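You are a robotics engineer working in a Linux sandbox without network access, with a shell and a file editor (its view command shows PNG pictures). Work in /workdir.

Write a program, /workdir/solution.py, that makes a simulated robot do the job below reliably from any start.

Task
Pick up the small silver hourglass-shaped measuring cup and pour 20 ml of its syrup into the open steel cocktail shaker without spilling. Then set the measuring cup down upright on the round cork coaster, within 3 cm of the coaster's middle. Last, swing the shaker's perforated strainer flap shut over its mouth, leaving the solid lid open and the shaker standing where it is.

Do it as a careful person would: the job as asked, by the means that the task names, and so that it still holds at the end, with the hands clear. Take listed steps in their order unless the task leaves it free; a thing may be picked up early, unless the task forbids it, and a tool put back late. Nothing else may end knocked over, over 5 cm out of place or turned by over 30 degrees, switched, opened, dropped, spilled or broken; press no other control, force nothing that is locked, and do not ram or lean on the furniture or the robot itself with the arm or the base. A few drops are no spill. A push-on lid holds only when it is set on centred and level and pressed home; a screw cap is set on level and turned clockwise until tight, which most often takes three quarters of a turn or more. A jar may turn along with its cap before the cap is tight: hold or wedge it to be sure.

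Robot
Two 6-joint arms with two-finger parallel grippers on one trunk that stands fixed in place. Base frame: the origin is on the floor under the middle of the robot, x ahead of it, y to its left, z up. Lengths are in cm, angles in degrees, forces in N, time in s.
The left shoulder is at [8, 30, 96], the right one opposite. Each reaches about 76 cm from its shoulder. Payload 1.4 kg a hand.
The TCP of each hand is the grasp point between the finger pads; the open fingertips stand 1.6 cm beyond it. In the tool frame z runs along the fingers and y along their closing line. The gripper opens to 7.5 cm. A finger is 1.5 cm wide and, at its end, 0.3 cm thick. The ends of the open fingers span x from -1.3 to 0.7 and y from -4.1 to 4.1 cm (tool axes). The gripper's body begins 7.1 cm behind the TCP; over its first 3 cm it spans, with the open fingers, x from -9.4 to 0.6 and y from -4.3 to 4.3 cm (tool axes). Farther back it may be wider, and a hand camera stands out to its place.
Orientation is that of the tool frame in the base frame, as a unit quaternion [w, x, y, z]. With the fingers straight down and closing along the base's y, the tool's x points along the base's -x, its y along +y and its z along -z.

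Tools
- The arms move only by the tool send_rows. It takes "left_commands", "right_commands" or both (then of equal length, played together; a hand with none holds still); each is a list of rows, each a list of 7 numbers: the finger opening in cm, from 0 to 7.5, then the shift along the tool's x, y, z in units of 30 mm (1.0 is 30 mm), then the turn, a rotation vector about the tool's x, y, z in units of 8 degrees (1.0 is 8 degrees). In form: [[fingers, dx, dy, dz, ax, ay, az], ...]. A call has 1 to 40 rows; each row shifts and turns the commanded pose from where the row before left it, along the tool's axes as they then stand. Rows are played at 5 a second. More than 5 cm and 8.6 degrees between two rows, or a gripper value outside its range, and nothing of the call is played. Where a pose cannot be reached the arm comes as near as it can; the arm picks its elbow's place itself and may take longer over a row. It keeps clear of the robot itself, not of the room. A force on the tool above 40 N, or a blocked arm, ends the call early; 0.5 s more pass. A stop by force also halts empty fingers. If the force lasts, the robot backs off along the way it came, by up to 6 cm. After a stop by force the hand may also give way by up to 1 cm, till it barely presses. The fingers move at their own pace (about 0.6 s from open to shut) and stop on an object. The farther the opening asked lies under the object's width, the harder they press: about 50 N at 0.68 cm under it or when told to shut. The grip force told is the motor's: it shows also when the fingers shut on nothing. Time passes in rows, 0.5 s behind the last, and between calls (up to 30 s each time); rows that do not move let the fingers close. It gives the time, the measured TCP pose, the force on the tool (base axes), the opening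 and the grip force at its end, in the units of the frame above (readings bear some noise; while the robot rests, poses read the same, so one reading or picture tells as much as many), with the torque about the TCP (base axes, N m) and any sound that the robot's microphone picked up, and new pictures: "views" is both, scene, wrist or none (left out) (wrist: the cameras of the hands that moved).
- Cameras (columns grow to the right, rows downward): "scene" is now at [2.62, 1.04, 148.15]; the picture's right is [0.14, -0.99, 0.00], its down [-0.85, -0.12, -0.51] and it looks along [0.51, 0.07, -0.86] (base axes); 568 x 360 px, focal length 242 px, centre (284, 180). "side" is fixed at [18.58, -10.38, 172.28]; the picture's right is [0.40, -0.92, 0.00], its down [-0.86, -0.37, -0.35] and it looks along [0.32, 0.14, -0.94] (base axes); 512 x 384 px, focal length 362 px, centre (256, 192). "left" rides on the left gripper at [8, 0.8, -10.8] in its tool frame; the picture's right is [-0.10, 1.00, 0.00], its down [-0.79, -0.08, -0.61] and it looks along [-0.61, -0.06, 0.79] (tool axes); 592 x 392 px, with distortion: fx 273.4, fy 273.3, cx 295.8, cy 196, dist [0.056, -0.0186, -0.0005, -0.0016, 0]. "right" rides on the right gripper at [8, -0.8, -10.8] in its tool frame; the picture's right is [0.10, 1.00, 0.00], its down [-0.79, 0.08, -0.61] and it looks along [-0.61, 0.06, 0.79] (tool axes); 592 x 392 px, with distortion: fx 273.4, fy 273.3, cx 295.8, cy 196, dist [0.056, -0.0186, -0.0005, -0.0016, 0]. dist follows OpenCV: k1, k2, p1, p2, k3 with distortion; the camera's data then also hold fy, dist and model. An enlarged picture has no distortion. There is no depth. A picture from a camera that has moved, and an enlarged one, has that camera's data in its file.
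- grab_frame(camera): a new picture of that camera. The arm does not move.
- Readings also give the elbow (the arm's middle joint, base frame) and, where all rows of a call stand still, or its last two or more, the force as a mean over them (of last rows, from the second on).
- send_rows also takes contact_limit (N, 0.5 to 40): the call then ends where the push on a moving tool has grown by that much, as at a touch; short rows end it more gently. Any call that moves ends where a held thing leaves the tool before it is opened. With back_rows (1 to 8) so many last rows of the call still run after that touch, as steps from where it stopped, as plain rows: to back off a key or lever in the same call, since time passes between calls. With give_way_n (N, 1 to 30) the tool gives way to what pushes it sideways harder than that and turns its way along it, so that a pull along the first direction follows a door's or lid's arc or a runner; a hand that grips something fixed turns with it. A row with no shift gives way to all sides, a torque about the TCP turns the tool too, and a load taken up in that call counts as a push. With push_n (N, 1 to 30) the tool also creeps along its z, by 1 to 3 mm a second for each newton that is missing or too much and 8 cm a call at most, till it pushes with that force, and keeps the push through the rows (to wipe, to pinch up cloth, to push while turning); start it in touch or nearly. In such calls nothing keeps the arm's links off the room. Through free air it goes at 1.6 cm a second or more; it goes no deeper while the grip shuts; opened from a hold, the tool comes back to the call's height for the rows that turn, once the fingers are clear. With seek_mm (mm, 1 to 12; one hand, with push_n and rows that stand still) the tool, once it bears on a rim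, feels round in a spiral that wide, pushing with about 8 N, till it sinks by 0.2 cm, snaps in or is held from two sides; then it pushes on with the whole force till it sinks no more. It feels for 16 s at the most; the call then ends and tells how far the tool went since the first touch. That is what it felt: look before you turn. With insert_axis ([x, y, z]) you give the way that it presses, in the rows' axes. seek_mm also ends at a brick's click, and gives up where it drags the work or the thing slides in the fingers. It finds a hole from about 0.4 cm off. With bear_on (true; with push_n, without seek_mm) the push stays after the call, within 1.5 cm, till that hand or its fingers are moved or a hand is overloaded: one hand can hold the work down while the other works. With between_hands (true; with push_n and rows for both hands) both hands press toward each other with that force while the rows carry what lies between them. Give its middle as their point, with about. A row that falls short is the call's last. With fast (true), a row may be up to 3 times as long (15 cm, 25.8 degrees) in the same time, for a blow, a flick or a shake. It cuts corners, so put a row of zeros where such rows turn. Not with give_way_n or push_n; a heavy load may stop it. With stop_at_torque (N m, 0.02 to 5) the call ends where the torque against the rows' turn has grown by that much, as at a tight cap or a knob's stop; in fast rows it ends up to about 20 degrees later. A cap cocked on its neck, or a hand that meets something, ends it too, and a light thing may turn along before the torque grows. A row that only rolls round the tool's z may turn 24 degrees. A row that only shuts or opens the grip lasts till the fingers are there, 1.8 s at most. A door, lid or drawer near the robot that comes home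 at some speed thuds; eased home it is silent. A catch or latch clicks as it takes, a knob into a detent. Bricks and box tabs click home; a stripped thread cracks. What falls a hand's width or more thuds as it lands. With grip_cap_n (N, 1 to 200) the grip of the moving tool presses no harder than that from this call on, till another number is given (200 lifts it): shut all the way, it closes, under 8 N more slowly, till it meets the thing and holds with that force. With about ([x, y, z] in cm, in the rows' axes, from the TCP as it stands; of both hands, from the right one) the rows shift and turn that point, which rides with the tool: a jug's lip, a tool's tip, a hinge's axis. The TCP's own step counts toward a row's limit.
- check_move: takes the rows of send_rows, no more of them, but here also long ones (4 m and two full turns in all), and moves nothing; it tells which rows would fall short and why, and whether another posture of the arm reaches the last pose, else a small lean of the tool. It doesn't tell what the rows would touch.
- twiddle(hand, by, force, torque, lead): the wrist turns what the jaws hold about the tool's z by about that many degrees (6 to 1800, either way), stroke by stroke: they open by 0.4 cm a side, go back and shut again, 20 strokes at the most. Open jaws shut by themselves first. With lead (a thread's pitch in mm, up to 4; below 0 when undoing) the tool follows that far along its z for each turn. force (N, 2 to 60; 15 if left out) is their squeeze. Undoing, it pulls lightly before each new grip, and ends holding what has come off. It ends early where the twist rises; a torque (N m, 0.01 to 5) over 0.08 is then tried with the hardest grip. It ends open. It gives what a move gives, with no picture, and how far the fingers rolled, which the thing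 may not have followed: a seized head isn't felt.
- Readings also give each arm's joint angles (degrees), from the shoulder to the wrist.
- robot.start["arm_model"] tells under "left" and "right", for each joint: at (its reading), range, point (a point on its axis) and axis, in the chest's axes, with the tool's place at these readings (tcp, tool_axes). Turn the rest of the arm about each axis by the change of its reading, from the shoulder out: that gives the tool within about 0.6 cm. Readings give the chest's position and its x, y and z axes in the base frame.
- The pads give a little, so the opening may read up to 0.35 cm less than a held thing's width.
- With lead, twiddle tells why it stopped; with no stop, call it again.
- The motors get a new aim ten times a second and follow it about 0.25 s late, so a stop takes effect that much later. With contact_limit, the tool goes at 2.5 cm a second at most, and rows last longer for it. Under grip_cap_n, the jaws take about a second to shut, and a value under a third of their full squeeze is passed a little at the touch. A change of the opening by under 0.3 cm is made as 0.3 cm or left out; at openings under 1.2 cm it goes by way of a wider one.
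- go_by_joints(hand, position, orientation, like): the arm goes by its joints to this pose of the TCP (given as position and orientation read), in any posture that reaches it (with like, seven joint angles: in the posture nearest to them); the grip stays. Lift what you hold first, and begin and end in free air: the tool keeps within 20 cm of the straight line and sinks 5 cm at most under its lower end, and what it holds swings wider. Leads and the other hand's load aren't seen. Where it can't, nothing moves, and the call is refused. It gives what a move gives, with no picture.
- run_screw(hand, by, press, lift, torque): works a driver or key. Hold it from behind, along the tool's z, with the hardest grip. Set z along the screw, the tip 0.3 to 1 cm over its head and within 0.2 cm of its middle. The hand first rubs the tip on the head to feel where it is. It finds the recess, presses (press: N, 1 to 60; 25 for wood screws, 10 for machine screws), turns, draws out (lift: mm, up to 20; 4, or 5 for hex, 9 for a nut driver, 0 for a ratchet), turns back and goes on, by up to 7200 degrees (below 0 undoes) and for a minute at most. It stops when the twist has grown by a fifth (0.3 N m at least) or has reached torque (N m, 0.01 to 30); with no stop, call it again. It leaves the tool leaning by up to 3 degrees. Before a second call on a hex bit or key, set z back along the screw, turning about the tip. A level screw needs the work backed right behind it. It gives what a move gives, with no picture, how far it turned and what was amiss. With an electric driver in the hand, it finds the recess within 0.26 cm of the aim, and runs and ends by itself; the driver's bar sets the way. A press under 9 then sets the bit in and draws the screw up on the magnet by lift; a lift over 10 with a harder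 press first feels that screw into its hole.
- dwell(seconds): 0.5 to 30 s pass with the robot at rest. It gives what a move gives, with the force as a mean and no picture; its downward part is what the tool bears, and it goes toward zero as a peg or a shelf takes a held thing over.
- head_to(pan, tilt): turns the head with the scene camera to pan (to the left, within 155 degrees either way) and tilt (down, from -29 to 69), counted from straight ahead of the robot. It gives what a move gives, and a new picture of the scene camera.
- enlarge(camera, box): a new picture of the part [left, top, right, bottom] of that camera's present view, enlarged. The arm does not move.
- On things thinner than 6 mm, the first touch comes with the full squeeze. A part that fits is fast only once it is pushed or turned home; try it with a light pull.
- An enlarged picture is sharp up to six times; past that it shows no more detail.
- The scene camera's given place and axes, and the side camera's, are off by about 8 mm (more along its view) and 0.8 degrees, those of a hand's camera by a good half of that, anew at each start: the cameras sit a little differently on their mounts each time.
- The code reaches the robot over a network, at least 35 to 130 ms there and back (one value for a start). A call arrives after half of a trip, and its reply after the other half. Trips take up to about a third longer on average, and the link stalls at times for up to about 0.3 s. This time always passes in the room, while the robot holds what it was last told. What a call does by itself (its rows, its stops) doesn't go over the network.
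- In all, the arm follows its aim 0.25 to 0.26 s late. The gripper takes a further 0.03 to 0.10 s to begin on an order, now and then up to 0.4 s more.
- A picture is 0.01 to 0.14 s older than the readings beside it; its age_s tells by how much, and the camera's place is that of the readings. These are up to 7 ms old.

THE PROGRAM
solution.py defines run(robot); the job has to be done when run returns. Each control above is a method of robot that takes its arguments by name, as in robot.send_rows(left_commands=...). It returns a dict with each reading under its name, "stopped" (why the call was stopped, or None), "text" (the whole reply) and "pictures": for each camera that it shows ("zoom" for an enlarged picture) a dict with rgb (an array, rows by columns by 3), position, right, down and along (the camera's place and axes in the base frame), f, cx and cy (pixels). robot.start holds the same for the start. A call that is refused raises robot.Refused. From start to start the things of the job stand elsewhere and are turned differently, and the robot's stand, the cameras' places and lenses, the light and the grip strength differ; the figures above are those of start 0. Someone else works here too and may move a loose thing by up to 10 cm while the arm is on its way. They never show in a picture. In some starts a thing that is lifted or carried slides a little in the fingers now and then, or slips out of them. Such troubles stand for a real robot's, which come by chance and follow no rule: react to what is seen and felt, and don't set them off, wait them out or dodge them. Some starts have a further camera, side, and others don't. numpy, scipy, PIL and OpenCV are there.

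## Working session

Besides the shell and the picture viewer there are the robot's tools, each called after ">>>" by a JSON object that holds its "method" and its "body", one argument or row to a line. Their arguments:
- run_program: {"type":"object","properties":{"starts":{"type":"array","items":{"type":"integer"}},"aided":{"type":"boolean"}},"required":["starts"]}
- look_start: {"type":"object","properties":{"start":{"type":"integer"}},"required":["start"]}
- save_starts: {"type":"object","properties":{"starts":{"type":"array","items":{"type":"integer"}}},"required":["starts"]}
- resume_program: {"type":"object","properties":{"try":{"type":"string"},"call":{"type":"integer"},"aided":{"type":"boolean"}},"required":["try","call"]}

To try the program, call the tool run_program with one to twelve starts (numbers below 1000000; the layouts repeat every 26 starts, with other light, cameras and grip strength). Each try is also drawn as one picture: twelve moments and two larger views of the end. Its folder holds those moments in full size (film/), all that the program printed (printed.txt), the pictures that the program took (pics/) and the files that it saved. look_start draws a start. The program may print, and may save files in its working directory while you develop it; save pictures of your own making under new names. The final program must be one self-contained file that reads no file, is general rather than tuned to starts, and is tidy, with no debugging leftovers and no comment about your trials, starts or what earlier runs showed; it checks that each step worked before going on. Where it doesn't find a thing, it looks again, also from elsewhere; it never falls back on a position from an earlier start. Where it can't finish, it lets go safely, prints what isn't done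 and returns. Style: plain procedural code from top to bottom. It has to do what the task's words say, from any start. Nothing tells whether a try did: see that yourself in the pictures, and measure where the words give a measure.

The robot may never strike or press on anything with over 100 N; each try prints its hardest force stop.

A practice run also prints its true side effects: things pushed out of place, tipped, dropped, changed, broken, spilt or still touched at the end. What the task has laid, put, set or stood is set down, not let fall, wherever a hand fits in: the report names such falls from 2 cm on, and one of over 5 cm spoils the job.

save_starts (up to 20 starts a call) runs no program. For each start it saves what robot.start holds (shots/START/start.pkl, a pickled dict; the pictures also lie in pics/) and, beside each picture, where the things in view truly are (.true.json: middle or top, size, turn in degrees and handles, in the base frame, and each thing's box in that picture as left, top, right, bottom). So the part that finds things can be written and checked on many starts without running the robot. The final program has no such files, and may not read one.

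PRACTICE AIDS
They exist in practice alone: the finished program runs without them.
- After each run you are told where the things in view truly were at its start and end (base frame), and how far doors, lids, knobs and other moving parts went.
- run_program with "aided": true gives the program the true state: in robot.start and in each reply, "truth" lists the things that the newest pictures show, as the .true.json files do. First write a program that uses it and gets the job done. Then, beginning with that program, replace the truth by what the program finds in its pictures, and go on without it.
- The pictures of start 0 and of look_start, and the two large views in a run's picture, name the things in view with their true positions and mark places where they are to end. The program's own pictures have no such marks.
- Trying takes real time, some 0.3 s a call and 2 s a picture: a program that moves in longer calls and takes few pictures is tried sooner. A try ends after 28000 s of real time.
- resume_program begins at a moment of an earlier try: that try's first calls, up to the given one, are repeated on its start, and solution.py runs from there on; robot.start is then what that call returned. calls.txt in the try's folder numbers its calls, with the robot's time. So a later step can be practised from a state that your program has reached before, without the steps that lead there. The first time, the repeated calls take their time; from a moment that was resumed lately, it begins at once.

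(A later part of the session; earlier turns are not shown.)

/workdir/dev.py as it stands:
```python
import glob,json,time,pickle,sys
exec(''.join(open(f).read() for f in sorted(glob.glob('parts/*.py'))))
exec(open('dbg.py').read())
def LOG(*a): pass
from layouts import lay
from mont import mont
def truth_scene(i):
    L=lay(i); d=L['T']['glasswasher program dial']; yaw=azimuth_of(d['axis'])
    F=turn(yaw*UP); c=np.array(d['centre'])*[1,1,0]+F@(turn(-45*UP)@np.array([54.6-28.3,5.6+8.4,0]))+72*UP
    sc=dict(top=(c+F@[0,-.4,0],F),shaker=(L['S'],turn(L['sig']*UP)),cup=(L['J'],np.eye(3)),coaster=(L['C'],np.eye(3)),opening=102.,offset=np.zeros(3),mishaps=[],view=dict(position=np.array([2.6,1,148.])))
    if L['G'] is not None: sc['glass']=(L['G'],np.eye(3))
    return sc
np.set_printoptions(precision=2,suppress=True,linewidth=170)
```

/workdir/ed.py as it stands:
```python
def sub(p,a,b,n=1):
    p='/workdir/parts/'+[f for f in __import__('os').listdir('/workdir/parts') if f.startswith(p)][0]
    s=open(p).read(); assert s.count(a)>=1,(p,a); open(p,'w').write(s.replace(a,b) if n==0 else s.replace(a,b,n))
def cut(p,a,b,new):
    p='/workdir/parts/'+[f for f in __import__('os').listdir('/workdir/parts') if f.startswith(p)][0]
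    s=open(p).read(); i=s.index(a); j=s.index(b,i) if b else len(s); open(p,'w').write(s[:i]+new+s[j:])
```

```bash
cd /workdir; cat parts/30_arm.py parts/50_survey.py
```

```text
# ---------------------------------------------------------------- moving


def read_pose(reply, hand):
    w, x, y, z = reply[hand + "_orientation"]
    return np.array(reply[hand + "_position"], float), Rotation.from_quat([x, y, z, w]).as_matrix()


def new_arm(robot, hand):
    """What is known of an arm. Its camera's true seat is taken from where the fingers show."""
    pose = read_pose(robot.start, hand)
    view = moved_camera(robot.start["pictures"][hand], inverse(pose))
    seat, quality = locate(dict(view), finger_outline(hand), ORIGIN, 1.6, 3.0, [0.3] * 3)
    return {"hand": hand, "aim": pose, "read": pose, "pose": pose, "lead": ORIGIN, "joint_errors": np.zeros(6),
            "opening": 7.5, "width": 7.5, "cup": None, "way_back": [], "adrift": False,
            "view": view, "seat": inverse(seat) if quality > 0.45 else ORIGIN}


def joint_motions(hand, pose):
    """How the tool shifts and turns at a pose, for one degree of each joint."""
    wrist, knuckle, *_, elbow = posture(hand, pose[0][None], pose[1][None])[1][0]
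    out, z = unit((wrist - shoulder_of(hand)) * [1, 1, 0]), pose[1][:, 2]
    left = np.cross(UP, out)
    axes = np.array([UP, left, left, left, unit(np.cross(left, z)), z])
    points = np.array([shoulder_of(hand), shoulder_of(hand) + 2 * out, elbow, knuckle, wrist, wrist])
    return np.vstack([np.radians(np.cross(axes, pose[0] - points)).T, axes.T])


def true_pose(arm, reading):
    error = joint_motions(arm["hand"], reading) @ arm["joint_errors"]
    return reading[0] + error[:3], turn(error[3:]) @ reading[1]


def reading_for(arm, pose):
    """What the arm reads when its tool is truly at a pose."""
    reading = pose
    for _ in range(3):
        error = joint_motions(arm["hand"], reading) @ arm["joint_errors"]
        reading = pose[0] - error[:3], turn(-error[3:]) @ pose[1]
    return reading


def rows_along(start, poses, opening):
    rows = []
    for pose in poses:
        shift, twist = (pose[0] - start[0]) @ start[1], turn_between(start[1], pose[1])
        rows.append([float(v) for v in (opening, *(shift / 3), *(twist / 8))])
        start = pose
    return rows


def play(robot, arm, poses, **options):
    """Go through poses, one a row, and check that the arm got there."""
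    hand = arm["hand"]
    for first in range(0, len(poses), 40):
        aim = poses[first:first + 40][-1]
        readings = [reading_for(arm, pose) for pose in poses[first:first + 40]]
        rows = rows_along(reading_for(arm, arm["aim"]), readings, arm["opening"])
        reply = robot.send_rows(**{hand + "_commands": rows}, **options)
        arm.update(aim=aim, read=read_pose(reply, hand), width=reply[hand + "_gripper_width"], joints=reply[hand + "_joint angles"])
        arm["pose"] = true_pose(arm, arm["read"])
        LOG("rows", hand, len(rows), reply, arm)
        if reply["stopped"] or "out of reach" in reply["text"]:
            arm.update(aim=arm["pose"], lead=ORIGIN, adrift=True)
        if reply["stopped"] or np.linalg.norm(arm["pose"][0] - aim[0]) > 4.5 or np.linalg.norm(turn_between(arm["pose"][1], aim[1])) > 9:
            raise Trouble(f"the {hand} arm didn't get through: {reply['stopped'] or 'it fell short'}")


def regain_aim(robot, arm):
    """After a stop or a pose out of reach, the arm's aim is known only roughly. In free air, set it anew."""
    hand, (position, axes) = arm["hand"], reading_for(arm, arm["aim"])
    x, y, z, w = Rotation.from_matrix(axes).as_quat().tolist()
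    arm["adrift"] = False
    robot.go_by_joints(hand=hand, position=position.tolist(), orientation=[w, x, y, z], like=arm["joints"])
    play(robot, arm, [arm["aim"]])


def move(robot, arm, waypoints, step=2.0, angle=6.0, rest=1):
    """Go on straight lines through waypoints, with a gentle start and stop. The aim leads as last trimmed."""
    poses = [arm["aim"]]
    for p, R in waypoints:
        poses += between(poses[-1], (p + arm["lead"][0], arm["lead"][1] @ R), step / 4, angle / 4)
    marks, last = [0], len(poses) - 1
    while marks[-1] < last:
        marks.append(marks[-1] + min(4, len(marks), (last - marks[-1] + 2) // 2, last - marks[-1]))
    play(robot, arm, [poses[k] for k in marks[1:]] + poses[-1:] * rest)


def trim(robot, arm, goal, within=0.25, angle=1.0):
    """Let the aim lead by as much as the soft joints leave the hand short of its goal."""
    for _ in range(4):
        miss, twist = goal[0] - arm["pose"][0], goal[1] @ turn_between(arm["pose"][1], goal[1])
        if np.linalg.norm(miss) < within and np.linalg.norm(twist) < angle:
            return
        lead = arm["lead"][0] + 0.8 * miss, turn_between(np.eye(3), arm["lead"][1]) + 0.8 * twist
        arm["lead"] = np.clip(lead[0], -1.8, 1.8), turn(np.clip(lead[1], -3, 3))
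        move(robot, arm, [goal])


def go_to(robot, arm, goal, step=1.2, **exactness):
    move(robot, arm, [goal], step)
    trim(robot, arm, goal, **exactness)


def press_down(robot, arm, height, behind=0.55):
    """Sink in small steps till the hand stays so far behind its aim; that should be with the TCP near this height."""
    heights = [arm["pose"][0][2]]
    while heights[-1] > height - 2.0:
        play(robot, arm, [shifted(arm["aim"], -0.3 * UP)] * 2)
        heights.append(arm["pose"][0][2])
        lag = heights[-1] - arm["aim"][0][2]
        if len(heights) > 3 and heights[-4] - heights[-1] < 0.3 and lag > (behind if heights[-1] < height + 0.7 else 1.5):
            LOG("pressed", np.array(heights) - height)
            return play(robot, arm, [shifted(arm["aim"], 0.7 * lag * UP)] * 2)
    raise Trouble("the hand found nothing to bear on")


def set_fingers(robot, arm, opening, rows=4, **options):
    if opening != arm["opening"]:
        arm["opening"] = opening
        play(robot, arm, [arm["aim"]] * rows, **options)


# ---------------------------------------------------------------- looking


def standing(scene):
    return [name for name in THINGS if name in scene]


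def ball(centre, radius):
    return centre + radius * unit(grid([-1.0, 0, 1], [-1.0, 0, 1], [-1.0, 1]))


def round_about(name, place, more=0.0):
    middle, radius = THINGS[name][1:3]
    return ball(place + middle * UP, radius + more)


def enlarged(robot, camera, view, points):
    """An enlarged picture of the part of a camera's view that holds the points."""
    size, u = size_of(view), project(view, points)
    low, high = np.clip(u.min(0), 0, size), np.clip(u.max(0), 0, size)
    half = size / 2 * np.clip(((high - low) / size).max(), 1 / 6, 1)
    middle = np.clip((low + high) / 2, half, size - half)
    box = [int(round(v)) for v in (*(middle - half), *(middle + half))]
    return dict(robot.enlarge(camera=camera, box=box)["pictures"]["zoom"])


def turn_head(robot, direction):
    tilt = np.clip(angle_between(direction, UP) - 90, -25, 68)
    return dict(robot.head_to(pan=float(azimuth_of(direction)), tilt=float(tilt))["pictures"]["scene"])


def head_picture(robot, scene, points):
    """An enlarged picture of the head's camera, with its offset from the hands' readings allowed for."""
    pic = enlarged(robot, "scene", scene["view"], points - scene["offset"])
    return moved_camera(pic, (scene["offset"], np.eye(3)))


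def hand_picture(robot, arm, points):
    """An enlarged picture of a hand's camera, with its seat allowed for."""
    seated = compose(arm["pose"], arm["seat"])
    pic = enlarged(robot, arm["hand"], moved_camera(arm["view"], seated), points)
    return moved_camera(pic, compose(seated, inverse(arm["read"])))


def masked(pic, pose, parts):
    """A picture with the pixels marked that these parts of a hand and its load cover."""
    mask = np.zeros(pic["rgb"].shape[:2], np.uint8)
    for points in parts:
        pixels = np.clip(project(pic, placed(pose, points)), -9e3, 9e3)
        cv2.fillConvexPoly(mask, cv2.convexHull(np.int32(pixels)), 1)
    return dict(pic, mask=cv2.dilate(mask, np.ones((7, 7), np.uint8)))


def in_the_way(arm):
    """The parts of a hand and its load that show in its camera; the gripper's body comes first."""
    load = [] if arm["cup"] is None else [cup_points(arm["cup"], heights) for heights in (CUP_Z[:2], CUP_Z[2:])]
    return [body_points()[:42], *np.split(finger_points(arm["width"]), 2), *load]


def cork_patches(pic):
    """Where a coaster would lie, for each patch of cork colour; the largest first."""
    rgb = cv2.GaussianBlur(pic["rgb"].astype(np.float32), (0, 0), 1.2) + 20
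    yellow = (np.minimum(rgb[..., 0], rgb[..., 1]) - rgb[..., 2]) / rgb.sum(2)
    _, _, stats, middles = cv2.connectedComponentsWithStats(np.uint8(yellow - np.median(yellow) > 0.052))
    rays = [ray_of(pic, middles[k]) for k in np.argsort(-stats[1:, 4])[:3] + 1 if stats[k, 4] > 60]
    return [pic["position"] + ray * (TOP_HEIGHT + COASTER_HEIGHT - pic["position"][2]) / ray[2] for ray in rays if ray[2] < -0.3]


def fit_top(pic, coaster):
    """The pose of the worktop on which the coaster lies, and the quality of the fit."""
    level, guesses = coaster - COASTER_HEIGHT * UP, []
    places = grid(span(TOP_HALF[0] - 2, 1.5), span(TOP_HALF[1] - 2, 1.5), [0.0])
    for yaw in azimuth_of(coaster) + span(100, 4):
        R = turn(yaw * UP)
        P, T = outline_at(pic, top_outline, (level, R))
        scores = edge_scores(pic, P[::2], T[::2], places @ R.T, 3.5)
        guesses.append((scores.max(), (level + R @ places[scores.argmax()], R)))
    guesses.sort(key=lambda guess: -guess[0])
    return best_fit(locate(pic, top_outline, pose, 3, 2, [0.01, 0.01, 3]) for _, pose in guesses[:4])


def find_top(robot):
    """Look round for the coaster and the worktop under it, and begin the scene with that."""
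    pan, tilt = robot.start["head pan, tilt"]
    for by_pan, by_tilt in (0, 0), (30, 0), (-30, 0), (0, -20), (60, -10), (-60, -10):
        view = turn_head(robot, tool_axes(pan + by_pan, tilt + by_tilt)[:, 2])
        for place in cork_patches(view):
            top, quality = fit_top(view, place)
            if quality > 0.5:
                view = turn_head(robot, top[0] * [0.8, 0.8, 1] - view["position"])
                top, _ = locate(enlarged(robot, "scene", view, over_top(top)), top_outline, top, 2, 3, [0.01, 0.01, 3])
                offset = (TOP_HEIGHT - top[0][2]) * UP
                return {"view": view, "offset": offset, "top": shifted(top, offset), "opening": FLAP_OPEN, "mishaps": []}
    raise Trouble("the worktop with the coaster is nowhere to be seen")


def over_top(top):
    return placed(top, grid([-TOP_HALF[0], TOP_HALF[0]], [-TOP_HALF[1], TOP_HALF[1]], [0, 24]))


def likely_places(pic, scene, name):
    """Where on the worktop a thing may stand, the likeliest first. A known one has not gone far."""
    outline, top = tin_outline if name == "shaker" else outline_of(scene, name), scene["top"]
    shifts = grid(span(4.6, 0.45), span(4.6, 0.45), [0.0]) @ top[1].T
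    tiles = placed(top, grid(np.arange(-22.5, 23, 9), np.arange(-18, 19, 9), [THINGS[name][0]]))
    scores = np.hstack([edge_scores(pic, *outline_at(pic, outline, (tile, np.eye(3))), shifts, 1.5) for tile in tiles])
    places = (tiles[:, None] + shifts).reshape(-1, 3)
    if name in scene:
        scores[np.linalg.norm(places - scene[name][0], axis=1) > 15] = -np.inf
    return places[best_few(scores, places, 3, 2 if name in scene else 4)]


def fit_thing(pic, scene, name, place):
    """The pose of an upright thing near a place on the worktop, and the quality of the fit."""
    outline = outline_of(scene, name)
    if name == "shaker":
        shifts, guesses = grid(span(1.8, 0.2), span(1.8, 0.2), [0.0]), []
        for R in (turn(azimuth * UP) for azimuth in range(0, 360, 12)):
            scores = edge_scores(pic, *outline_at(pic, outline, (place, R)), shifts, 2.0)
            guesses.append((scores.max(), (place + shifts[scores.argmax()], R)))
        guesses.sort(key=lambda guess: -guess[0])
        pose, quality = best_fit(refine(pic, outline, pose, [0.01, 0.01, 8]) for _, pose in guesses[:3])
    else:
        pose, quality = locate(pic, outline, (place, np.eye(3)), 1.5, 2.5, [0.01] * 3)
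    height = place[2]
    if name == "cup" and "coaster" in scene and np.linalg.norm(place - scene["coaster"][0]) < COASTER_RADIUS:
        height += COASTER_HEIGHT
    ray = outline_at(pic, outline, pose)[0].mean(0) - pic["position"]
    return shifted(pose, ray * (height - pose[0][2]) / ray[2]), quality


def survey(take, scene, names):
    """Search the worktop for things, in pictures got by take(points). Those that don't show keep their last place.

    Gives for each thing that shows how far it is from there. A new place takes a clearer fit than the old one.
    """
    def moved(name, pose):
        return np.linalg.norm(pose[0] - scene[name][0]) if name in scene else 0.0

    wide, found = take(over_top(scene["top"])), {}
    for name in names:
        best = None, THINGS[name][3]
        for place in likely_places(wide, scene, name):
            pose, quality = fit_thing(take(round_about(name, place)), scene, name, place)
            LOG("survey", name, pose[0], quality)
            if name != "glass" or "cup" not in scene or np.linalg.norm(pose[0] - scene["cup"][0]) > 4:
                best = best_fit([best, (pose, quality - 0.07 * (moved(name, pose) > MOVED))])
            if best[1] > THINGS[name][3] + 0.08:
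                break
        if best[0] is not None:
            found[name], scene[name] = moved(name, best[0]), best[0]
    return found


def look_over(robot, scene, names, arm=None):
    """Survey the worktop with the head's camera, blind to the edges of a hand that is over it."""
    def take(points):
        pic = head_picture(robot, scene, points)
        return pic if arm is None else dict(pic, gradient=gradient(masked(pic, arm["pose"], in_the_way(arm))))

    return survey(take, scene, names)


def calibrate(robot, arm, scene):
    """Find the errors of a parked arm's joint readings, from how the scene lies in its camera."""
    hand, tool = arm["hand"], arm["pose"]
    pic = masked(hand_picture(robot, arm, over_top(scene["top"])), tool, in_the_way(arm))
    P, T = joined([outline_at(pic, outline_of(scene, name), scene[name]) for name in ("top", *standing(scene))])
    picks = np.unique(project(pic, P) // 6 @ [1, 1e5], return_index=True)[1]
    picks = picks[(P[picks] - pic["position"]) @ pic["along"] > 5]
    P, T = P[picks], T[picks]
    twists = grid(*[span(13, 1.5)] * 3)
    R = Rotation.from_rotvec(twists, degrees=True).as_matrix()
    p = tool[0] - R @ tool[0]
    scores = agreement(pic, P, T, p[:, None] + P @ R.transpose(0, 2, 1), 3.5)
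    pose, quality = best_fit(refine(pic, lambda eye: (P, T), (p[k], R[k]), [3] * 3, (12, 9, 6, 4, 3, 2, 2))
                             for k in best_few(scores, twists, 3.5, 8))
    LOG("calibrate2", hand, turn_between(pose[1], np.eye(3)), placed(inverse(pose), tool[0]) - tool[0], quality, pic, lambda eye: (P, T), pose)
    if quality > 0.3:
        aim, side = reading_for(arm, arm["aim"]), SIDE[hand]
        twist = turn_between(pose[1], np.eye(3)) * [side, 1, side]
        arm["joint_errors"] += twist @ ERROR_PATTERN * [side, 1, 1, 1, side, side]
        arm["aim"], arm["pose"] = true_pose(arm, aim), true_pose(arm, arm["read"])
    scene[hand + " wrist error"] = arm["joint_errors"][3]


def shift_scene(scene, by):
    scene.update({key: shifted(scene[key], by) for key in ("top", *standing(scene))}, offset=scene["offset"] + by)


def sight(robot, arm, scene, name, reach):
    """Fit a thing in the hand's camera and bring the scene into line with it. False if it doesn't show there.

    The cup's sides count for little in the search: from close by, the reflections along them look like more sides.
    """
    last, outline, fits = scene[name], outline_of(scene, name), []
    pic = masked(hand_picture(robot, arm, round_about(name, last[0], reach - 1.5)), arm["pose"], in_the_way(arm))
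    LOG("prior", last, reach, scene["opening"], arm["pose"], arm["read"])
    sought = partial(cup_outline, side_step=0.7) if name == "cup" else outline
    slack = [4, 4, 3 if name == "shaker" else 0.01]
    for within in (1.5, reach) if reach > 2 else (reach,):
        leans = grid(*[span(within, 4)] * 2) @ [pic["right"], pic["along"]]
        pose, quality = locate(pic, sought, last, within, within, slack, leans, 6 + len(leans))
        quality = (quality + refine(pic, outline, pose, [0.01] * 3, (2,))[1]) / 2
        fits.append((pose, quality - 0.1 * np.linalg.norm(pose[0] - last[0]) / reach))
    pose, quality = best_fit(fits)
    by = pose[0] - last[0]
    LOG("sight", name, by, quality, pic, outline, pose)
    if quality < THINGS[name][4] or np.linalg.norm(by) > 1.3 * reach:
        return False
    shift_scene(scene, by)
    scene[name] = pose
    return True


def should_show(arm, scene, name):
    view = masked(moved_camera(arm["view"], compose(arm["pose"], arm["seat"])), arm["pose"], in_the_way(arm))
    return in_view(view, outline_at(view, outline_of(scene, name), scene[name])[0]).mean() > 0.3


def fit_held_cup(pic, tool, way, last):
    """The cup's pose in the fingers, and the quality of the fit. It lies midway between them, but may have slid and swung."""
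    def outline(eye):
        P, T = cup_outline(eye)
        free = (np.abs(P[:, 1]) < way[2] / 2) | (P[:, 2] < CUP_Z[1])
        return P[free], T[free]

    def rating(fit):
        pose, quality = fit
        moved = np.linalg.norm(placed(pose, pivot) - placed(last, pivot)) + angle_between(pose[1][:, 2], last[1][:, 2]) / 10
        return quality * len(outline_at(pic, outline, pose)[0]) ** 0.5 * (1 - 0.15 * np.tanh(moved))

    wanted, last = compose(tool, inverse(wanted_grip(way))), compose(tool, last)
    pivot, across = 2 * UP, tool[1][:, 1]
    upward = unit(np.cross(placed(wanted, CUP_Z[1] * UP) - pic["position"], across))
    shifts = grid(span(0.45, 0.06), span(0.4, 0.2), span(0.15, 0.075)) @ [upward, np.cross(across, upward), across]
    guesses = [last]
    for swing in np.arange(-6, 27, 1.5):
        R = turn(swing * across) @ wanted[1]
        pose = placed(wanted, pivot) - R @ pivot, R
        guesses.append(shifted(pose, shifts[edge_scores(pic, *outline_at(pic, outline, pose), shifts, 1.5).argmax()]))
    fit = max((refine(pic, outline, pose, [1.5] * 3, (3, 2, 2, 2)) for pose in guesses), key=rating)
    if fit[1] < (0.58 if way == RIM else 0.42):
        fit = best_fit([fit, locate(pic, outline, last, 3.0, 2.0, [5] * 3, span(18, 6)[:, None] * across)])
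    return fit


def check_grip(robot, arm):
    """Make sure that the cup is between the fingers, and find how it sits there."""
    if arm["width"] < LOST_WIDTH:
        raise Trouble("the cup has slipped out")
    middle = placed(arm["pose"], placed(arm["cup"], 4.4 * UP))
    pic = masked(hand_picture(robot, arm, ball(middle, 6.0)), arm["pose"], in_the_way(arm)[:1])
    LOG("prior", compose(arm["pose"], arm["cup"]), arm["pose"], arm["width"])
    fit, quality = fit_held_cup(pic, arm["pose"], arm["way"], arm["cup"])
    LOG("grip", compose(inverse(arm["pose"]), fit), quality, pic, cup_outline, fit)
    stirred, arm["held_width"] = abs(arm["width"] - arm["held_width"]) > 0.08, arm["width"]
    if quality > 0.42:
        arm["cup"] = compose(inverse(arm["pose"]), fit)
    elif stirred:
        raise Trouble("the cup has shifted in the fingers and doesn't show")
```

```bash
cd /workdir; cat parts/10_geometry.py parts/40_model.py; cat log.py dbg.py; cat sm.py
```

```text
# ---------------------------------------------------------------- geometry


def unit(v):
    return v / np.linalg.norm(v, axis=-1, keepdims=True)


def heading(azimuth):
    a = np.radians(azimuth)
    return np.array([np.cos(a), np.sin(a), 0.0])


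def azimuth_of(v):
    return np.degrees(np.arctan2(v[1], v[0]))


def wrap(angle):
    return (angle + 180) % 360 - 180


def turn(vector):
    """Rotation matrix of a rotation vector in degrees."""
    return cv2.Rodrigues(np.radians(np.asarray(vector, float)))[0]


def turn_between(R0, R1):
    """Rotation vector in degrees from R0 to R1, in R0's axes."""
    return Rotation.from_matrix(R0.T @ R1).as_rotvec(degrees=True)


def tool_axes(yaw, pitch, roll=0.0):
    """Tool frame whose fingers point to an azimuth and down by a pitch."""
    return turn(yaw * UP) @ turn([0, 90 + pitch, 0]) @ turn(roll * UP)


def angle_between(a, b):
    return np.degrees(np.arccos(np.clip(unit(a) @ unit(b), -1, 1)))


def leaning_to(axis):
    """Smallest rotation that takes the vertical to this axis."""
    v = np.cross(UP, axis)
    return turn(v / max(np.linalg.norm(v), 1e-9) * angle_between(UP, axis))


def stood_along(pose, axis):
    return pose[0], leaning_to(axis) @ leaning_to(pose[1][:, 2]).T @ pose[1]


def compose(a, b):
    """Poses are pairs (position, axes); b is given in a's frame."""
    return a[0] + a[1] @ b[0], a[1] @ b[1]


def inverse(a):
    return -a[1].T @ a[0], a[1].T


def placed(pose, points):
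    return pose[0] + points @ pose[1].T


def shifted(pose, by):
    return pose[0] + by, pose[1]


def between(a, b, step, angle):
    """Evenly spaced poses after a, up to and including b."""
    w = turn_between(a[1], b[1])
    n = int(max(1, np.ceil(np.linalg.norm(b[0] - a[0]) / step), np.ceil(np.linalg.norm(w) / angle)))
    return [(a[0] + (b[0] - a[0]) * k / n, a[1] @ turn(w * k / n)) for k in range(1, n + 1)]


def grid(*axes):
    return np.stack(np.meshgrid(*axes, indexing="ij"), -1).reshape(-1, len(axes))


def span(half, step):
    return np.arange(-int(half / step), int(half / step) + 1) * step


# ---------------------------------------------------------------- reach and clearance


def shoulder_of(hand):
    return np.array([6.0, 30.0 * SIDE[hand], 96.0])


def posture(hand, p, R, wrist_error=0.0):
    """For tool poses: the room left to the joints' limits (degrees) and points along the arm."""
    wrist = p - R @ WRIST_TO_TCP
    out = unit((wrist - shoulder_of(hand)) * [1, 1, 0])
    left = np.cross(UP, out)
    z = R[:, :, 2]
    link = np.arctan2((z * out).sum(1), z[:, 2]) % (2 * np.pi)
    swing = np.degrees(np.arcsin(np.clip((z * left).sum(1), -1, 1)))
    roll = np.degrees(np.arctan2((R[:, :, 0] * left).sum(1), (R[:, :, 1] * left).sum(1)))
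    knuckle = wrist - LINK * (np.sin(link)[:, None] * out + np.cos(link)[:, None] * UP)
    shoulder = shoulder_of(hand) + 2 * out
    far, high = ((knuckle - shoulder) * out).sum(1), (knuckle - shoulder)[:, 2]
    length = np.hypot(far, high)
    bend = np.arccos(np.clip((length ** 2 - UPPER_ARM ** 2 - FOREARM ** 2) / (2 * UPPER_ARM * FOREARM), -1, 1))
    lean = np.arctan2(far, high) - np.arctan2(FOREARM * np.sin(bend), UPPER_ARM + FOREARM * np.cos(bend))
    elbow = shoulder + UPPER_ARM * (np.sin(lean)[:, None] * out + np.cos(lean)[:, None] * UP)
    spare = np.min([7 * (UPPER_ARM + FOREARM - 0.3 - length), 150 - np.degrees(bend),
                    86 - np.abs(np.degrees(link - lean - bend) - wrist_error), 80 - np.abs(swing), 114 - np.abs(roll)], 0)
    joints = [wrist, knuckle] + [knuckle + (elbow - knuckle) * t for t in (0.25, 0.5, 0.75, 1.0)]
    return spare, np.stack(joints, 1)


def finger_points(width, step=1.5):
    """Points along the edges of both fingers, in the tool frame."""
    z = np.arange(1.5, -6.1, -step)
    thick = np.interp(z, [-6.0, -1.4, 1.5], [2.3, 0.62, 0.3])
    back = np.interp(z, [-6.0, -4.2, 0.2, 1.5], [-9.0, -5.2, -2.0, -1.3])
    edges = (0.8 + 0 * z, thick), ((back + 0.8) / 2, 0.8 * thick), (back, 0.2 + 0.25 * thick)
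    return np.vstack([np.stack([x, s * (width / 2 + y), z], 1) for s in (-1, 1) for x, y in edges])


def body_points():
    """Points on the hull of the gripper's body and its camera, in the tool frame."""
    body = grid([-9.4, -6.1, -2.7], [-4.3, -1.5, 1.5, 4.3], [-7.1, -10.1])
    underside = grid([0.8], np.linspace(-4.3, 4.3, 6), [-6.4, -8.3, -10.1])
    motor = grid([-7.0, -1.7], [-2.3, 2.3], [-13.0])
    stalk = [(x, 0, -12.3) for x in (1.0, 3.5, 6.0)]
    camera = grid([8.0, 10.6], [-2.0, 2.0], [-11.0, -13.8])
    return np.vstack([body, underside, motor, stalk, camera])


def cup_points(pose, heights=(0, 6.0, CUP_HEIGHT)):
    """Points on the hull of the measuring cup."""
    return placed(pose, np.vstack([ring(z * UP, np.interp(z, CUP_Z, CUP_R), 1.3)[0] for z in heights]))


def hand_points(width, cup=None):
    """The hull of a hand and of the cup that it may hold."""
    return np.vstack([finger_points(width), body_points()] + ([] if cup is None else [cup_points(cup)]))


def outside_both(a, b):
    """Distance from a solid, given the distances along two of its independent directions."""
    return np.hypot(np.maximum(a, 0), np.maximum(b, 0)) + np.minimum(np.maximum(a, b), 0)


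def outside_column(P, foot, radius, height):
    x, y, z = np.moveaxis(P - foot, -1, 0)
    return outside_both(np.hypot(x, y) - radius, np.abs(z - height / 2) - height / 2)


def outside_flap(Q, azimuth, opening, radius, dome):
    hinge, up, normal, axis = flap_frame(azimuth, opening)
    u, s, w = ((Q - hinge) @ direction for direction in (up, axis, normal))
    off_centre = np.hypot(u - HINGE_RADIUS, s)
    disc = outside_both(off_centre - radius, np.maximum(-0.3 - w, w - 0.3 - dome * np.maximum(1 - off_centre ** 2 / radius ** 2, 0)))
    tab = outside_both(outside_both(np.abs(u - 8.2) - 1.2, np.abs(s) - 1.0), np.abs(w - 0.3) - 0.2)
    return np.minimum(disc, tab)


def outside_things(P, scene, ignore):
    """Distance of points from the furniture, the wall and its switch, the robot's deck and the things.

    With the top ignored, only what reaches below it has to keep away from its edges.
    """
    u, v, z = np.moveaxis(placed(inverse(scene["top"]), P), -1, 0)
    Q, foot = placed(inverse(scene["shaker"]), P), -SHAKER_HEIGHT * UP
    off_edge = outside_both(np.abs(u) - TOP_HALF[0], np.abs(v) - TOP_HALF[1])
    gaps = [np.where(z < 0.3, off_edge, 99) if "top" in ignore else outside_both(off_edge, z), outside_both(off_edge - 4, z + 6),
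            27 - u, np.maximum(v + 22.5, 19 - u), np.maximum(v + 31, np.maximum(-27 - u, z - 15.5)),
            np.maximum(P[..., 0] - 16, P[..., 2] - 89), outside_flap(Q, LID_AZIMUTH, FLAP_OPEN, 3.5, 1.2)]
    if "tin" not in ignore:
        gaps.append(outside_column(Q, foot, SHAKER_RADIUS, SHAKER_HEIGHT))
        gaps.append(outside_column(Q, foot + 5 * heading(HANDLE_AZIMUTH), 2.1, SHAKER_HEIGHT - 0.8))
    if "strainer" not in ignore:
        gaps.append(outside_flap(Q, 0, scene["opening"], 3.2, 0))
    if "glass" in scene:
        gaps.append(outside_column(P, scene["glass"][0], 2.7, 6))
    if "cup" in scene and "cup" not in ignore:
        gaps.append(outside_column(P, scene["cup"][0], CUP_R[-1], CUP_HEIGHT))
    return np.min(gaps, 0)


def merit(hand, poses, scene, points, gaps, ignore=()):
    """For each tool pose: below 0 if it is out of reach or too close to something, up to 1 if it is comfortable.

    Gaps are the least and the wanted clearance. Poses like those at which the hand has had trouble count for less.
    """
    p, R = (np.array(x) for x in zip(*poses))
    spare, joints = posture(hand, p, R, scene.get(hand + " wrist error", 0.0))
    rating = np.minimum(spare / 15, 1)
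    near = np.flatnonzero(rating > -0.3)
    for part in np.array_split(near, len(near) // 500 + 1):
        P = p[part, None] + points @ R[part].transpose(0, 2, 1)
        other_hand = outside_column(P, parked(OTHER[hand])[0] - 2 * UP, 10, 32)
        gap = np.minimum(np.minimum(outside_things(P, scene, ignore), other_hand).min(1),
                         outside_things(joints[part], scene, ignore).min(1) - ARM_RADIUS)
        rating[part] = np.minimum(rating[part], (gap - gaps[0]) / (gaps[1] - gaps[0]))
    for where, (place, axes) in scene["mishaps"]:
        rating[(where == hand) & (rating > 0) & (np.linalg.norm(p - place, axis=1) < 8) & (R[:, :, 2] @ axes[:, 2] > 0.96)] /= 2
    return np.where(spare / 15 > -0.3, rating, rating - 5)


def cost_of(rating):
    return np.exp(-5 * np.maximum(rating, -3))


def parked(hand):
    """Out of the head's view, with the hand's camera toward the worktop."""
    return np.array([30.0, 35.0 * SIDE[hand], 96.0]), tool_axes(-40 * SIDE[hand], 55)


import time as _time
_LOG={'n':0,'t':0,'truth':{},'f':None}
def LOG(kind,*a):
    if _LOG['f'] is None: _LOG['f']=open('log.txt','w'); np.set_printoptions(precision=2,suppress=True,linewidth=200)
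    a=list(a)
    if kind=='prior': _LOG['prior']=a; return
    if kind=='rows':
        hand,n,r,arm=a; _LOG['t']=r['time']; _LOG['reply']=r
        extra=[l for l in r['text'].split('\n') if 'reach' in l or 'heard' in l]
        a=[hand[0],n,arm['pose'][0].round(1),'lag',(arm['pose'][0]-arm['aim'][0]).round(1),'lead',arm['lead'][0].round(1),'F',np.array(r[hand+'_contact_force']),'w',r[hand+'_gripper_width'],'q',np.array(r[hand+'_joint angles']).round(),r['stopped'] or '',*extra]
    elif len(a)>=3 and isinstance(a[-3],dict) and 'rgb' in a[-3]:
        pic,outline,pose=a[-3:]; _LOG['n']+=1; a=a[:-3]+['lean',np.degrees(pose[1][:2,2]),'#%d'%_LOG['n']]
        im=draw(pic,[(outline_at(pic,outline,pose)[0],(0,255,0))])
        if 'mask' in pic: im[pic['mask']>0,2]=np.minimum(im[pic['mask']>0,2].astype(int)+50,255)
        cv2.imwrite(f"fit{_LOG['n']:02d}_{kind}.jpg",im)
        import pickle,gzip; pickle.dump(({k:v for k,v in pic.items() if isinstance(k,str) and k!='gradient'},pose,_LOG.get('prior'),dict(_LOG['truth']),_LOG.get('reply',{}).get('time')),gzip.open(f"{kind}{_LOG['n']:02d}.pkl.gz",'wb',1))
    f=lambda x: f'{x:.2f}' if isinstance(x,(float,np.floating)) else (f'{x[0]} z{x[1][:,2]}' if isinstance(x,tuple) and len(x)==2 and np.shape(x[1])==(3,3) else str(x))
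    print(f"{_LOG['t']:.0f}",kind,*map(f,a),file=_LOG['f'],flush=True)
_run=run
def run(robot):
    enlarge=robot.enlarge
    def spy(**k):
        r=enlarge(**k)
        for t in r.get('truth',[]): _LOG['truth'][t['name']]=t
        j=truth(r,'jigger')
        if j and k['camera']!='scene': LOG('   true cup',j['centre'],j['tilt'])
        return r
    try: robot.enlarge=spy
    except Exception as e: print('no spy',e)
    t=_time.time(); _run(robot); print('real',round(_time.time()-t),'s')
def truth(r,name):
    for t in r.get('truth',[]):
        if t['name']==name: return t
def true_shaker(r):
    t=truth(r,'left cocktail shaker'); return np.array(t['centre'])*[1,1,0]-1.55*heading(t['yaw']+90)+87.8*UP,t['yaw']+40
def draw(pic,sets,scale=1,gamma=.7):
    im=cv2.resize((255*(pic['rgb'][:,:,::-1]/255.)**gamma).astype(np.uint8),None,fx=scale,fy=scale,interpolation=cv2.INTER_CUBIC)
    for P,c in sets:
        for u in (project(pic,P)+.5)*scale-.5:
            if abs(u).max()<1e4: cv2.circle(im,(int(u[0]*16),int(u[1]*16)),12,c,-1,cv2.LINE_AA,4)
    return im
def load(f):
    import json
    d={k:(np.array(v) if isinstance(v,list) else v) for k,v in json.load(open(f[:-4]+'.json')).items()}
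    d['rgb']=cv2.imread(f)[:,:,::-1].copy(); return d
def show(pic,outline,pose,name,n=[0]):
    n[0]+=1; cv2.imwrite(f'fit{n[0]:02d}_{name}.png',draw(pic,[(outline_at(pic,outline,pose)[0],(0,255,0))]))

import glob,re,sys
for d in sorted(glob.glob('runs/%s_*'%sys.argv[1])):
    L=open(d+'/log.txt').read().split('\n')
    g=lambda k:[l for l in L if l.split()[1:2]==[k]]
    c=[l.split()[2] for l in g('content')]
    try: p='%.1f'%(float(c[0])-float(c[-1]))
    except: p='?'
    gl=[l for l in g('survey') if 'glass' in l and float(l.split()[-1])>.5]
    print(d[5:],'poured',p,c,'carry',[''.join(l.split()[2][0]+l.split()[3]+'/'+l.split()[5]) for l in g('carry')],'push',[l.split()[2][0]+l.split()[3] for l in g('push')],'open',[l.split()[2] for l in g('opening')],'glass',len(gl),'reach',sum('out of reach' in l for l in L),'|',*[l for l in g('TROUBLE')])
```

```bash
cd /workdir; cat runs/030_start18/calls.txt | sed -n 25,40p | cut -c1-200; grep -v " survey " runs/030_start18/log.txt | head -70 | cut -c1-220; cat t72.py; cat ecommon.py; cat e15.py
```

```text
25 19.4 s enlarge
26 19.6 s enlarge
27 19.8 s enlarge
28 24.2 s send_rows
29 24.2 s enlarge
30 26.4 s send_rows
31 26.4 s enlarge
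32 28.6 s send_rows
33 33.2 s send_rows
34 36.1 s send_rows
35 38.2 s send_rows
36 42.5 s send_rows
37 43.3 s go_by_joints
38 44.1 s send_rows
39 44.1 s enlarge
40 44.3 s enlarge
4 rows l 12 [30.3 35.  96.1] lag [0.3 0.  0.1] lead [0. 0. 0.] F [2.5 1.  1.1] w 7.51 q [-24. -17.   0. 125.  55.  59. -59.] 
6 rows r 12 [ 30.1 -35.   96. ] lag [ 0.1 -0.  -0. ] lead [0. 0. 0.] F [ 1.1  0.6 -0.8] w 7.51 q [-24. -18.   0. 126.  54.  59. -59.] 
6    true cup [27.9, 3.5, 76.4] 0
6 calibrate2 left [-2.34  0.51 -2.14] [0.95 0.69 0.24] 0.65 lean [-0.46 -2.35] #1
6    true cup [27.9, 3.5, 76.4] 0
6 calibrate2 right [ 4.76 -0.59 -3.4 ] [0.16 0.37 0.28] 0.59 lean [0.44 4.77] #2
6 level 7.77 0.46 0.74 lean [ 0.19 -0.11] #3
6 level 7.78 0.49 0.73 lean [ 0.23 -0.1 ] #4
6 level 7.77 0.51 0.73 lean [ 0.26 -0.14] #5
6 content 24.19 {}
6 waist left 0.21 -90
6 route 0.74 3 [28.44 12.9  79.5 ] z[-0.   -0.94 -0.34]
18 rows l 16 [28.5 13.  79.4] lag [ 0.   0.1 -0.1] lead [0. 0. 0.] F [-1.3 -1.1  3.5] w 7.51 q [  9.  21.   0. 155. -19.  24. -66.] 
18    true cup [27.9, 3.5, 76.4] 0
18 sight cup [-0.61 -0.99 -0.05] 0.44 lean [3.43 1.37] #6
24 rows l 8 [28.1  7.7 77.6] lag [-0.1  0.1  0.2] lead [0. 0. 0.] F [-0.5  1.4  3.2] w 7.51 q [ 21.  34.   0. 156. -55.  28. -38.] 
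24    true cup [27.9, 3.5, 76.4] 0
24 sight cup [-0.18  0.21 -0.37] 0.54 lean [ 0.45 -1.4 ] #7
26 rows l 7 [27.6  3.1 76.6] lag [-0.   0.1  0.1] lead [0. 0. 0.] F [0.6 1.5 3.5] w 7.51 q [ 32.  38.   0. 155. -68.  39. -28.] 
26    true cup [27.9, 3.5, 76.4] 0
26 sight cup [ 0.03  0.01 -0.08] 0.60 lean [ 0.25 -2.55] #8
29 rows l 7 [27.7  3.1 74.1] lag [-0.   0.1  0.1] lead [0. 0. 0.] F [0.2 1.1 2.7] w 7.51 q [ 33.  45.   0. 153. -72.  40. -28.] 
33 rows l 8 [27.7  3.1 73.9] lag [ 0.   0.  -0.1] lead [0. 0. 0.] F [-0.3 -0.9 -0.2] w 2.79 q [ 33.  45.   0. 152. -72.  40. -29.] 
36 rows l 6 [27.8  2.9 76.1] lag [ 0.1  0.  -0.1] lead [0. 0. 0.] F [3.6 0.2 2.6] w 0.00 q [ 33.  38.   0. 154. -67.  41. -29.] stopped in row 6 (left hand): the held thing left the tool; the commanded pose is now the me
36 TROUBLE the left arm didn't get through: stopped in row 6 (left hand): the held thing left the tool; the commanded pose is now the measured one
38 rows l 8 [27.9  2.9 82. ] lag [ 0.1 -0.  -0.1] lead [0. 0. 0.] F [ 2.4 -0.9 -2.6] w 0.00 q [ 33.  19.   0. 155. -49.  41. -29.] 
38 route 0.36 3 [30. 35. 96.] z[ 0.44 -0.37 -0.82]
42 rows l 18 [29.9 34.7 96. ] lag [-0.1 -0.3  0. ] lead [0. 0. 0.] F [-2.  -1.6 -1.9] w 0.00 q [-23. -20.   0. 128.  52.  61. -56.] 
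44 rows l 1 [29.9 34.7 96. ] lag [-0.1 -0.3  0. ] lead [0. 0. 0.] F [-0.7 -2.  -0.4] w 0.00 q [-23. -20.   0. 128.  52.  61. -56.] 
44    true cup [29.0, 0.7, 74.0] 88
44    true cup [29.0, 0.7, 74.0] 88
44    true cup [29.0, 0.7, 74.0] 88
44    true cup [29.0, 0.7, 74.0] 88
44    true cup [29.0, 0.7, 74.0] 88
44    true cup [29.0, 0.7, 74.0] 88
44    true cup [29.0, 0.7, 74.0] 88
44    true cup [29.0, 0.7, 74.0] 88
44    true cup [29.0, 0.7, 74.0] 88
44    true cup [29.0, 0.7, 74.0] 88
44 TROUBLE can't find the cup
44    true cup [29.0, 0.7, 74.0] 88
44    true cup [29.0, 0.7, 74.0] 88
44    true cup [29.0, 0.7, 74.0] 88
44    true cup [29.0, 0.7, 74.0] 88
44    true cup [29.0, 0.7, 74.0] 88
44    true cup [29.0, 0.7, 74.0] 88
44    true cup [29.0, 0.7, 74.0] 88
44    true cup [29.0, 0.7, 74.0] 88
44    true cup [29.0, 0.7, 74.0] 88
44    true cup [29.0, 0.7, 74.0] 88
44 TROUBLE can't find the cup
44    true cup [29.0, 0.7, 74.0] 88
44    true cup [29.0, 0.7, 74.0] 88
44    true cup [29.0, 0.7, 74.0] 88
44    true cup [29.0, 0.7, 74.0] 88
44    true cup [29.0, 0.7, 74.0] 88
44    true cup [29.0, 0.7, 74.0] 88
44    true cup [29.0, 0.7, 74.0] 88
44    true cup [29.0, 0.7, 74.0] 88
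44    true cup [29.0, 0.7, 74.0] 88
44    true cup [29.0, 0.7, 74.0] 88
44 TROUBLE can't find the cup
44 level 4.24 0.51 0.50 lean [-0.08 -0.09] #9
44 level 4.25 0.51 0.46 lean [-0.13 -0.13] #10
44 level 4.24 0.48 0.47 lean [-0.15 -0.17] #11
44 content 1.56 {'keep': np.float64(4.192827408077328)}
44 carry right 39.39 15 7.20 20 50
44 route 0.04 4 [38.09 16.2  82.9 ] z[ 0.81  0.3  -0.5 ]
68 rows r 28 [38.5 16.  83.3] lag [ 0.4 -0.2  0.4] lead [0. 0. 0.] F [-0.5 -1.   2.3] w 7.51 q [ 65.  45.   0.  94. -10. 130.  22.] 
68    true cup [29.0, 0.7, 74.0] 88
# true grip geometry at closing for the waist picks
from dev import *
import gzip,re
MIR={'left':np.ones(6),'right':np.array([-1,1,1,1,-1,-1.])}
mu,S,ms=pickle.load(open('em.pkl','rb'))
X={(x['run'],x['n']):x for x in pickle.load(open('sights.pkl','rb'))}
vec=lambda l:[np.array(x.split(),float) for x in re.findall(r'\[(.*?)\]',l)]
for d in sorted(glob.glob('runs/02[5-9]_*')+glob.glob('runs/03*_*')):
    L=[l for l in open(d+'/log.txt') if ' survey ' not in l and 'true cup' not in l]; kind=None; last=None
    for i,l in enumerate(L):
        w=l.split()
        if w[1] in('carry','waist'): kind=w[1]; done=False
        if w[1]=='sight' and w[2]=='cup': last=X.get((d,int(l.split('#')[1])))
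        if kind=='waist' and w[1]=='rows' and not done and last is not None and float(re.search(r' w ([\d.]+)',l).group(1))<7 and w[3]=='8':
            done=True; x=last; h=x['hand']; p=vec(l)[0]; wd=float(re.search(r' w ([\d.]+)',l).group(1))
            if (x['layout'],h) not in ms: continue
            seen=compose(x['tool'],x['rel']); tool=(p,x['tool'][1]); g=grip_of(compose(inverse(tool),seen))
            tt=true_pose(dict(hand=h,joint_errors=ms[x['layout'],h]*MIR[h]),reading_for(dict(hand=h,joint_errors=x['err']),tool))
            gt=grip_of(compose(inverse(tt),x['true']))
            G=[m for m in L[i:] if m.split()[1]=='grip'][:9]; G=[grip_of((vec(m)[0],np.eye(3)))and(vec(m)[0],vec(m)[1]) for m in G]
            pitch=lambda g:angle_between(g[1][:,2],UP)-90
            def gg(p,z): f=unit(np.array([0,0,1.])-z*z[2]); return '%.1f/%.1f/%.0f'%(-p@f,-p@z,np.degrees(np.arcsin(-z[2])))
            print(d[5:].ljust(14),h[0],'w',wd,'seen',g[0].round(1),round(pitch(g)),'true',gt[0].round(1),round(pitch(gt)),'|',*[gg(*a) for a in G[:2]+G[-1:]])
def begin(robot):
    arms = {hand: new_arm(robot, hand) for hand in SIDE}
    for hand, arm in arms.items(): move(robot, arm, [parked(hand)], step=3.0)
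    scene = find_top(robot)
    find_things(robot, arms, scene, ["shaker", "coaster", "cup"])
    return arms,scene
def plan_dump(arm,scene,top=112):
    grip=grip_of(arm['cup']); best=(-9,)
    for x,y,z,yaw,side in grid([34,40,46],SIDE[arm['hand']]*np.array([-4,4,12]),[98,104],SIDE[arm['hand']]*np.array([-70,-50,-30,-10]),[-90,90]):
        lip=np.array([x,y,z])
        if min(np.linalg.norm((lip-scene[k][0])[:2]) for k in ('shaker','glass') if k in scene)<11: continue
        f=lambda t,lip=lip,yaw=yaw,side=side: pouring((lip,np.eye(3)),grip,yaw,side,t,0)
        r=merit(arm['hand'],[f(t) for t in np.linspace(0,top,7)],scene,hand_points(4.2,arm['cup']),(1.5,5)).min()-.002*x
        if r>best[0]: best=(r,f)
    LOG('dump plan',best[0]); return best[1]
def dump(robot,arm,scene,top=112):
    f=plan_dump(arm,scene,top)
    travel(robot,arm,scene,f(0))
    move(robot,arm,[f(t) for t in np.linspace(0,top,12)[1:]],1.2,3.0,rest=20)
    check_grip(robot,arm)
    move(robot,arm,[f(t) for t in np.linspace(top,0,12)[1:]],1.2,6.0)
def level_pics(robot,arm,scene):
    cup_content(robot, scene, compose(arm["pose"], arm["cup"]), 3.0)
def begin_truth(robot):
    import pickle
    arms = {hand: new_arm(robot, hand) for hand in SIDE}
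    j=np.array(truth(robot.start,'jigger')['centre'])
    scene=min(pickle.load(open('/workdir/scenes.pkl','rb')),key=lambda s:np.linalg.norm((s['cup'][0]-j)[:2]))
    for hand, arm in arms.items(): move(robot, arm, [parked(hand)], step=3.0)
    scene['view']=turn_head(robot, scene['top'][0] * [0.8, 0.8, 1] - [2.5,0,148])
    return arms,scene
def state(robot,arm,tag):
    r=robot.grab_frame(camera=arm['hand']); j=truth(r,'jigger'); q=arm['pose']
    print(tag,'w',arm['width'],j and (((np.array(j['centre'])-q[0])@q[1]).round(2),j['centre'],j['tilt']))

def quiet(run):
    def safe(robot):
        try: run(robot)
        except Trouble as t: print('TROUBLE',t)
    return safe
def fit_cup(robot,arm,cup,reach=1.2):
    pic = masked(hand_picture(robot, arm, ball(placed(cup, 4.4 * UP), 5.5+reach/2)), arm["pose"], arm["width"], None)
    LOG('prior',cup,arm['pose'],arm['width'])
    fit,q=locate(pic, cup_outline, cup, reach, reach+1, [5, 5, 5],[a * pic['right'] for a in (-5,0,5)],9)
    fit,q=best_fit([refine(pic,cup_outline,fit,[5,5,5],(3,2,2,2)),refine(pic,cup_outline,cup,[5,5,5])])
    LOG('grip',compose(inverse(arm["pose"]), fit),q,pic,cup_outline,fit)
    return (fit[0],leaning_to(fit[1][:,2])),q
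from ed import *
cut('70','def leave_cup','def shut_strainer','''def leave_cup(robot, arms, scene, job):
    for _ in range(3):
        if off_centre(scene) > job.get("leeway", 2.0):
            shift_cup(robot, arms, scene, scene["coaster"][0])
    if off_centre(scene) > job.setdefault("leeway", 2.6):
        raise Trouble("the cup stands off the coaster's middle")


''')
sub('70','''def recover(''','''def check_cup(robot, arms, scene, job):
    look_over(robot, scene, ["coaster", "cup"])
    if off_centre(scene) > job["leeway"]:
        raise Trouble("the cup no longer stands in the coaster's middle")


def recover(''')
cut('70','def run(robot)',None,'''def run(robot):
    """After a trouble the steps go on from the pouring or, once that is done, from the coaster."""
    arms = {hand: new_arm(robot, hand) for hand in SIDE}
    steps = [(pour_dose, "pouring 20 ml"), (leave_cup, "setting the cup on the coaster"), (shut_strainer, "shutting the strainer"),
             (check_cup, "seeing that the cup is still on the coaster")]
    scene, job, step = None, {}, 0
    for attempts_left in range(15, -1, -1):
        try:
            if scene is None:
                scene = get_bearings(robot, arms)
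            else:
                recover(robot, arms, scene)
            if attempts_left < 2:
                break
            find_things(robot, arms, scene)
            for step in range(min(step, 1), len(steps)):
                steps[step][0](robot, arms, scene, job)
            print("Done.")
            return
        except (Trouble, robot.Refused) as trouble:
            print(f"Trouble: {trouble}")
            LOG("TROUBLE", trouble)
    print("Not done:", ", ".join(text for _, text in steps[step:]))
''')
```

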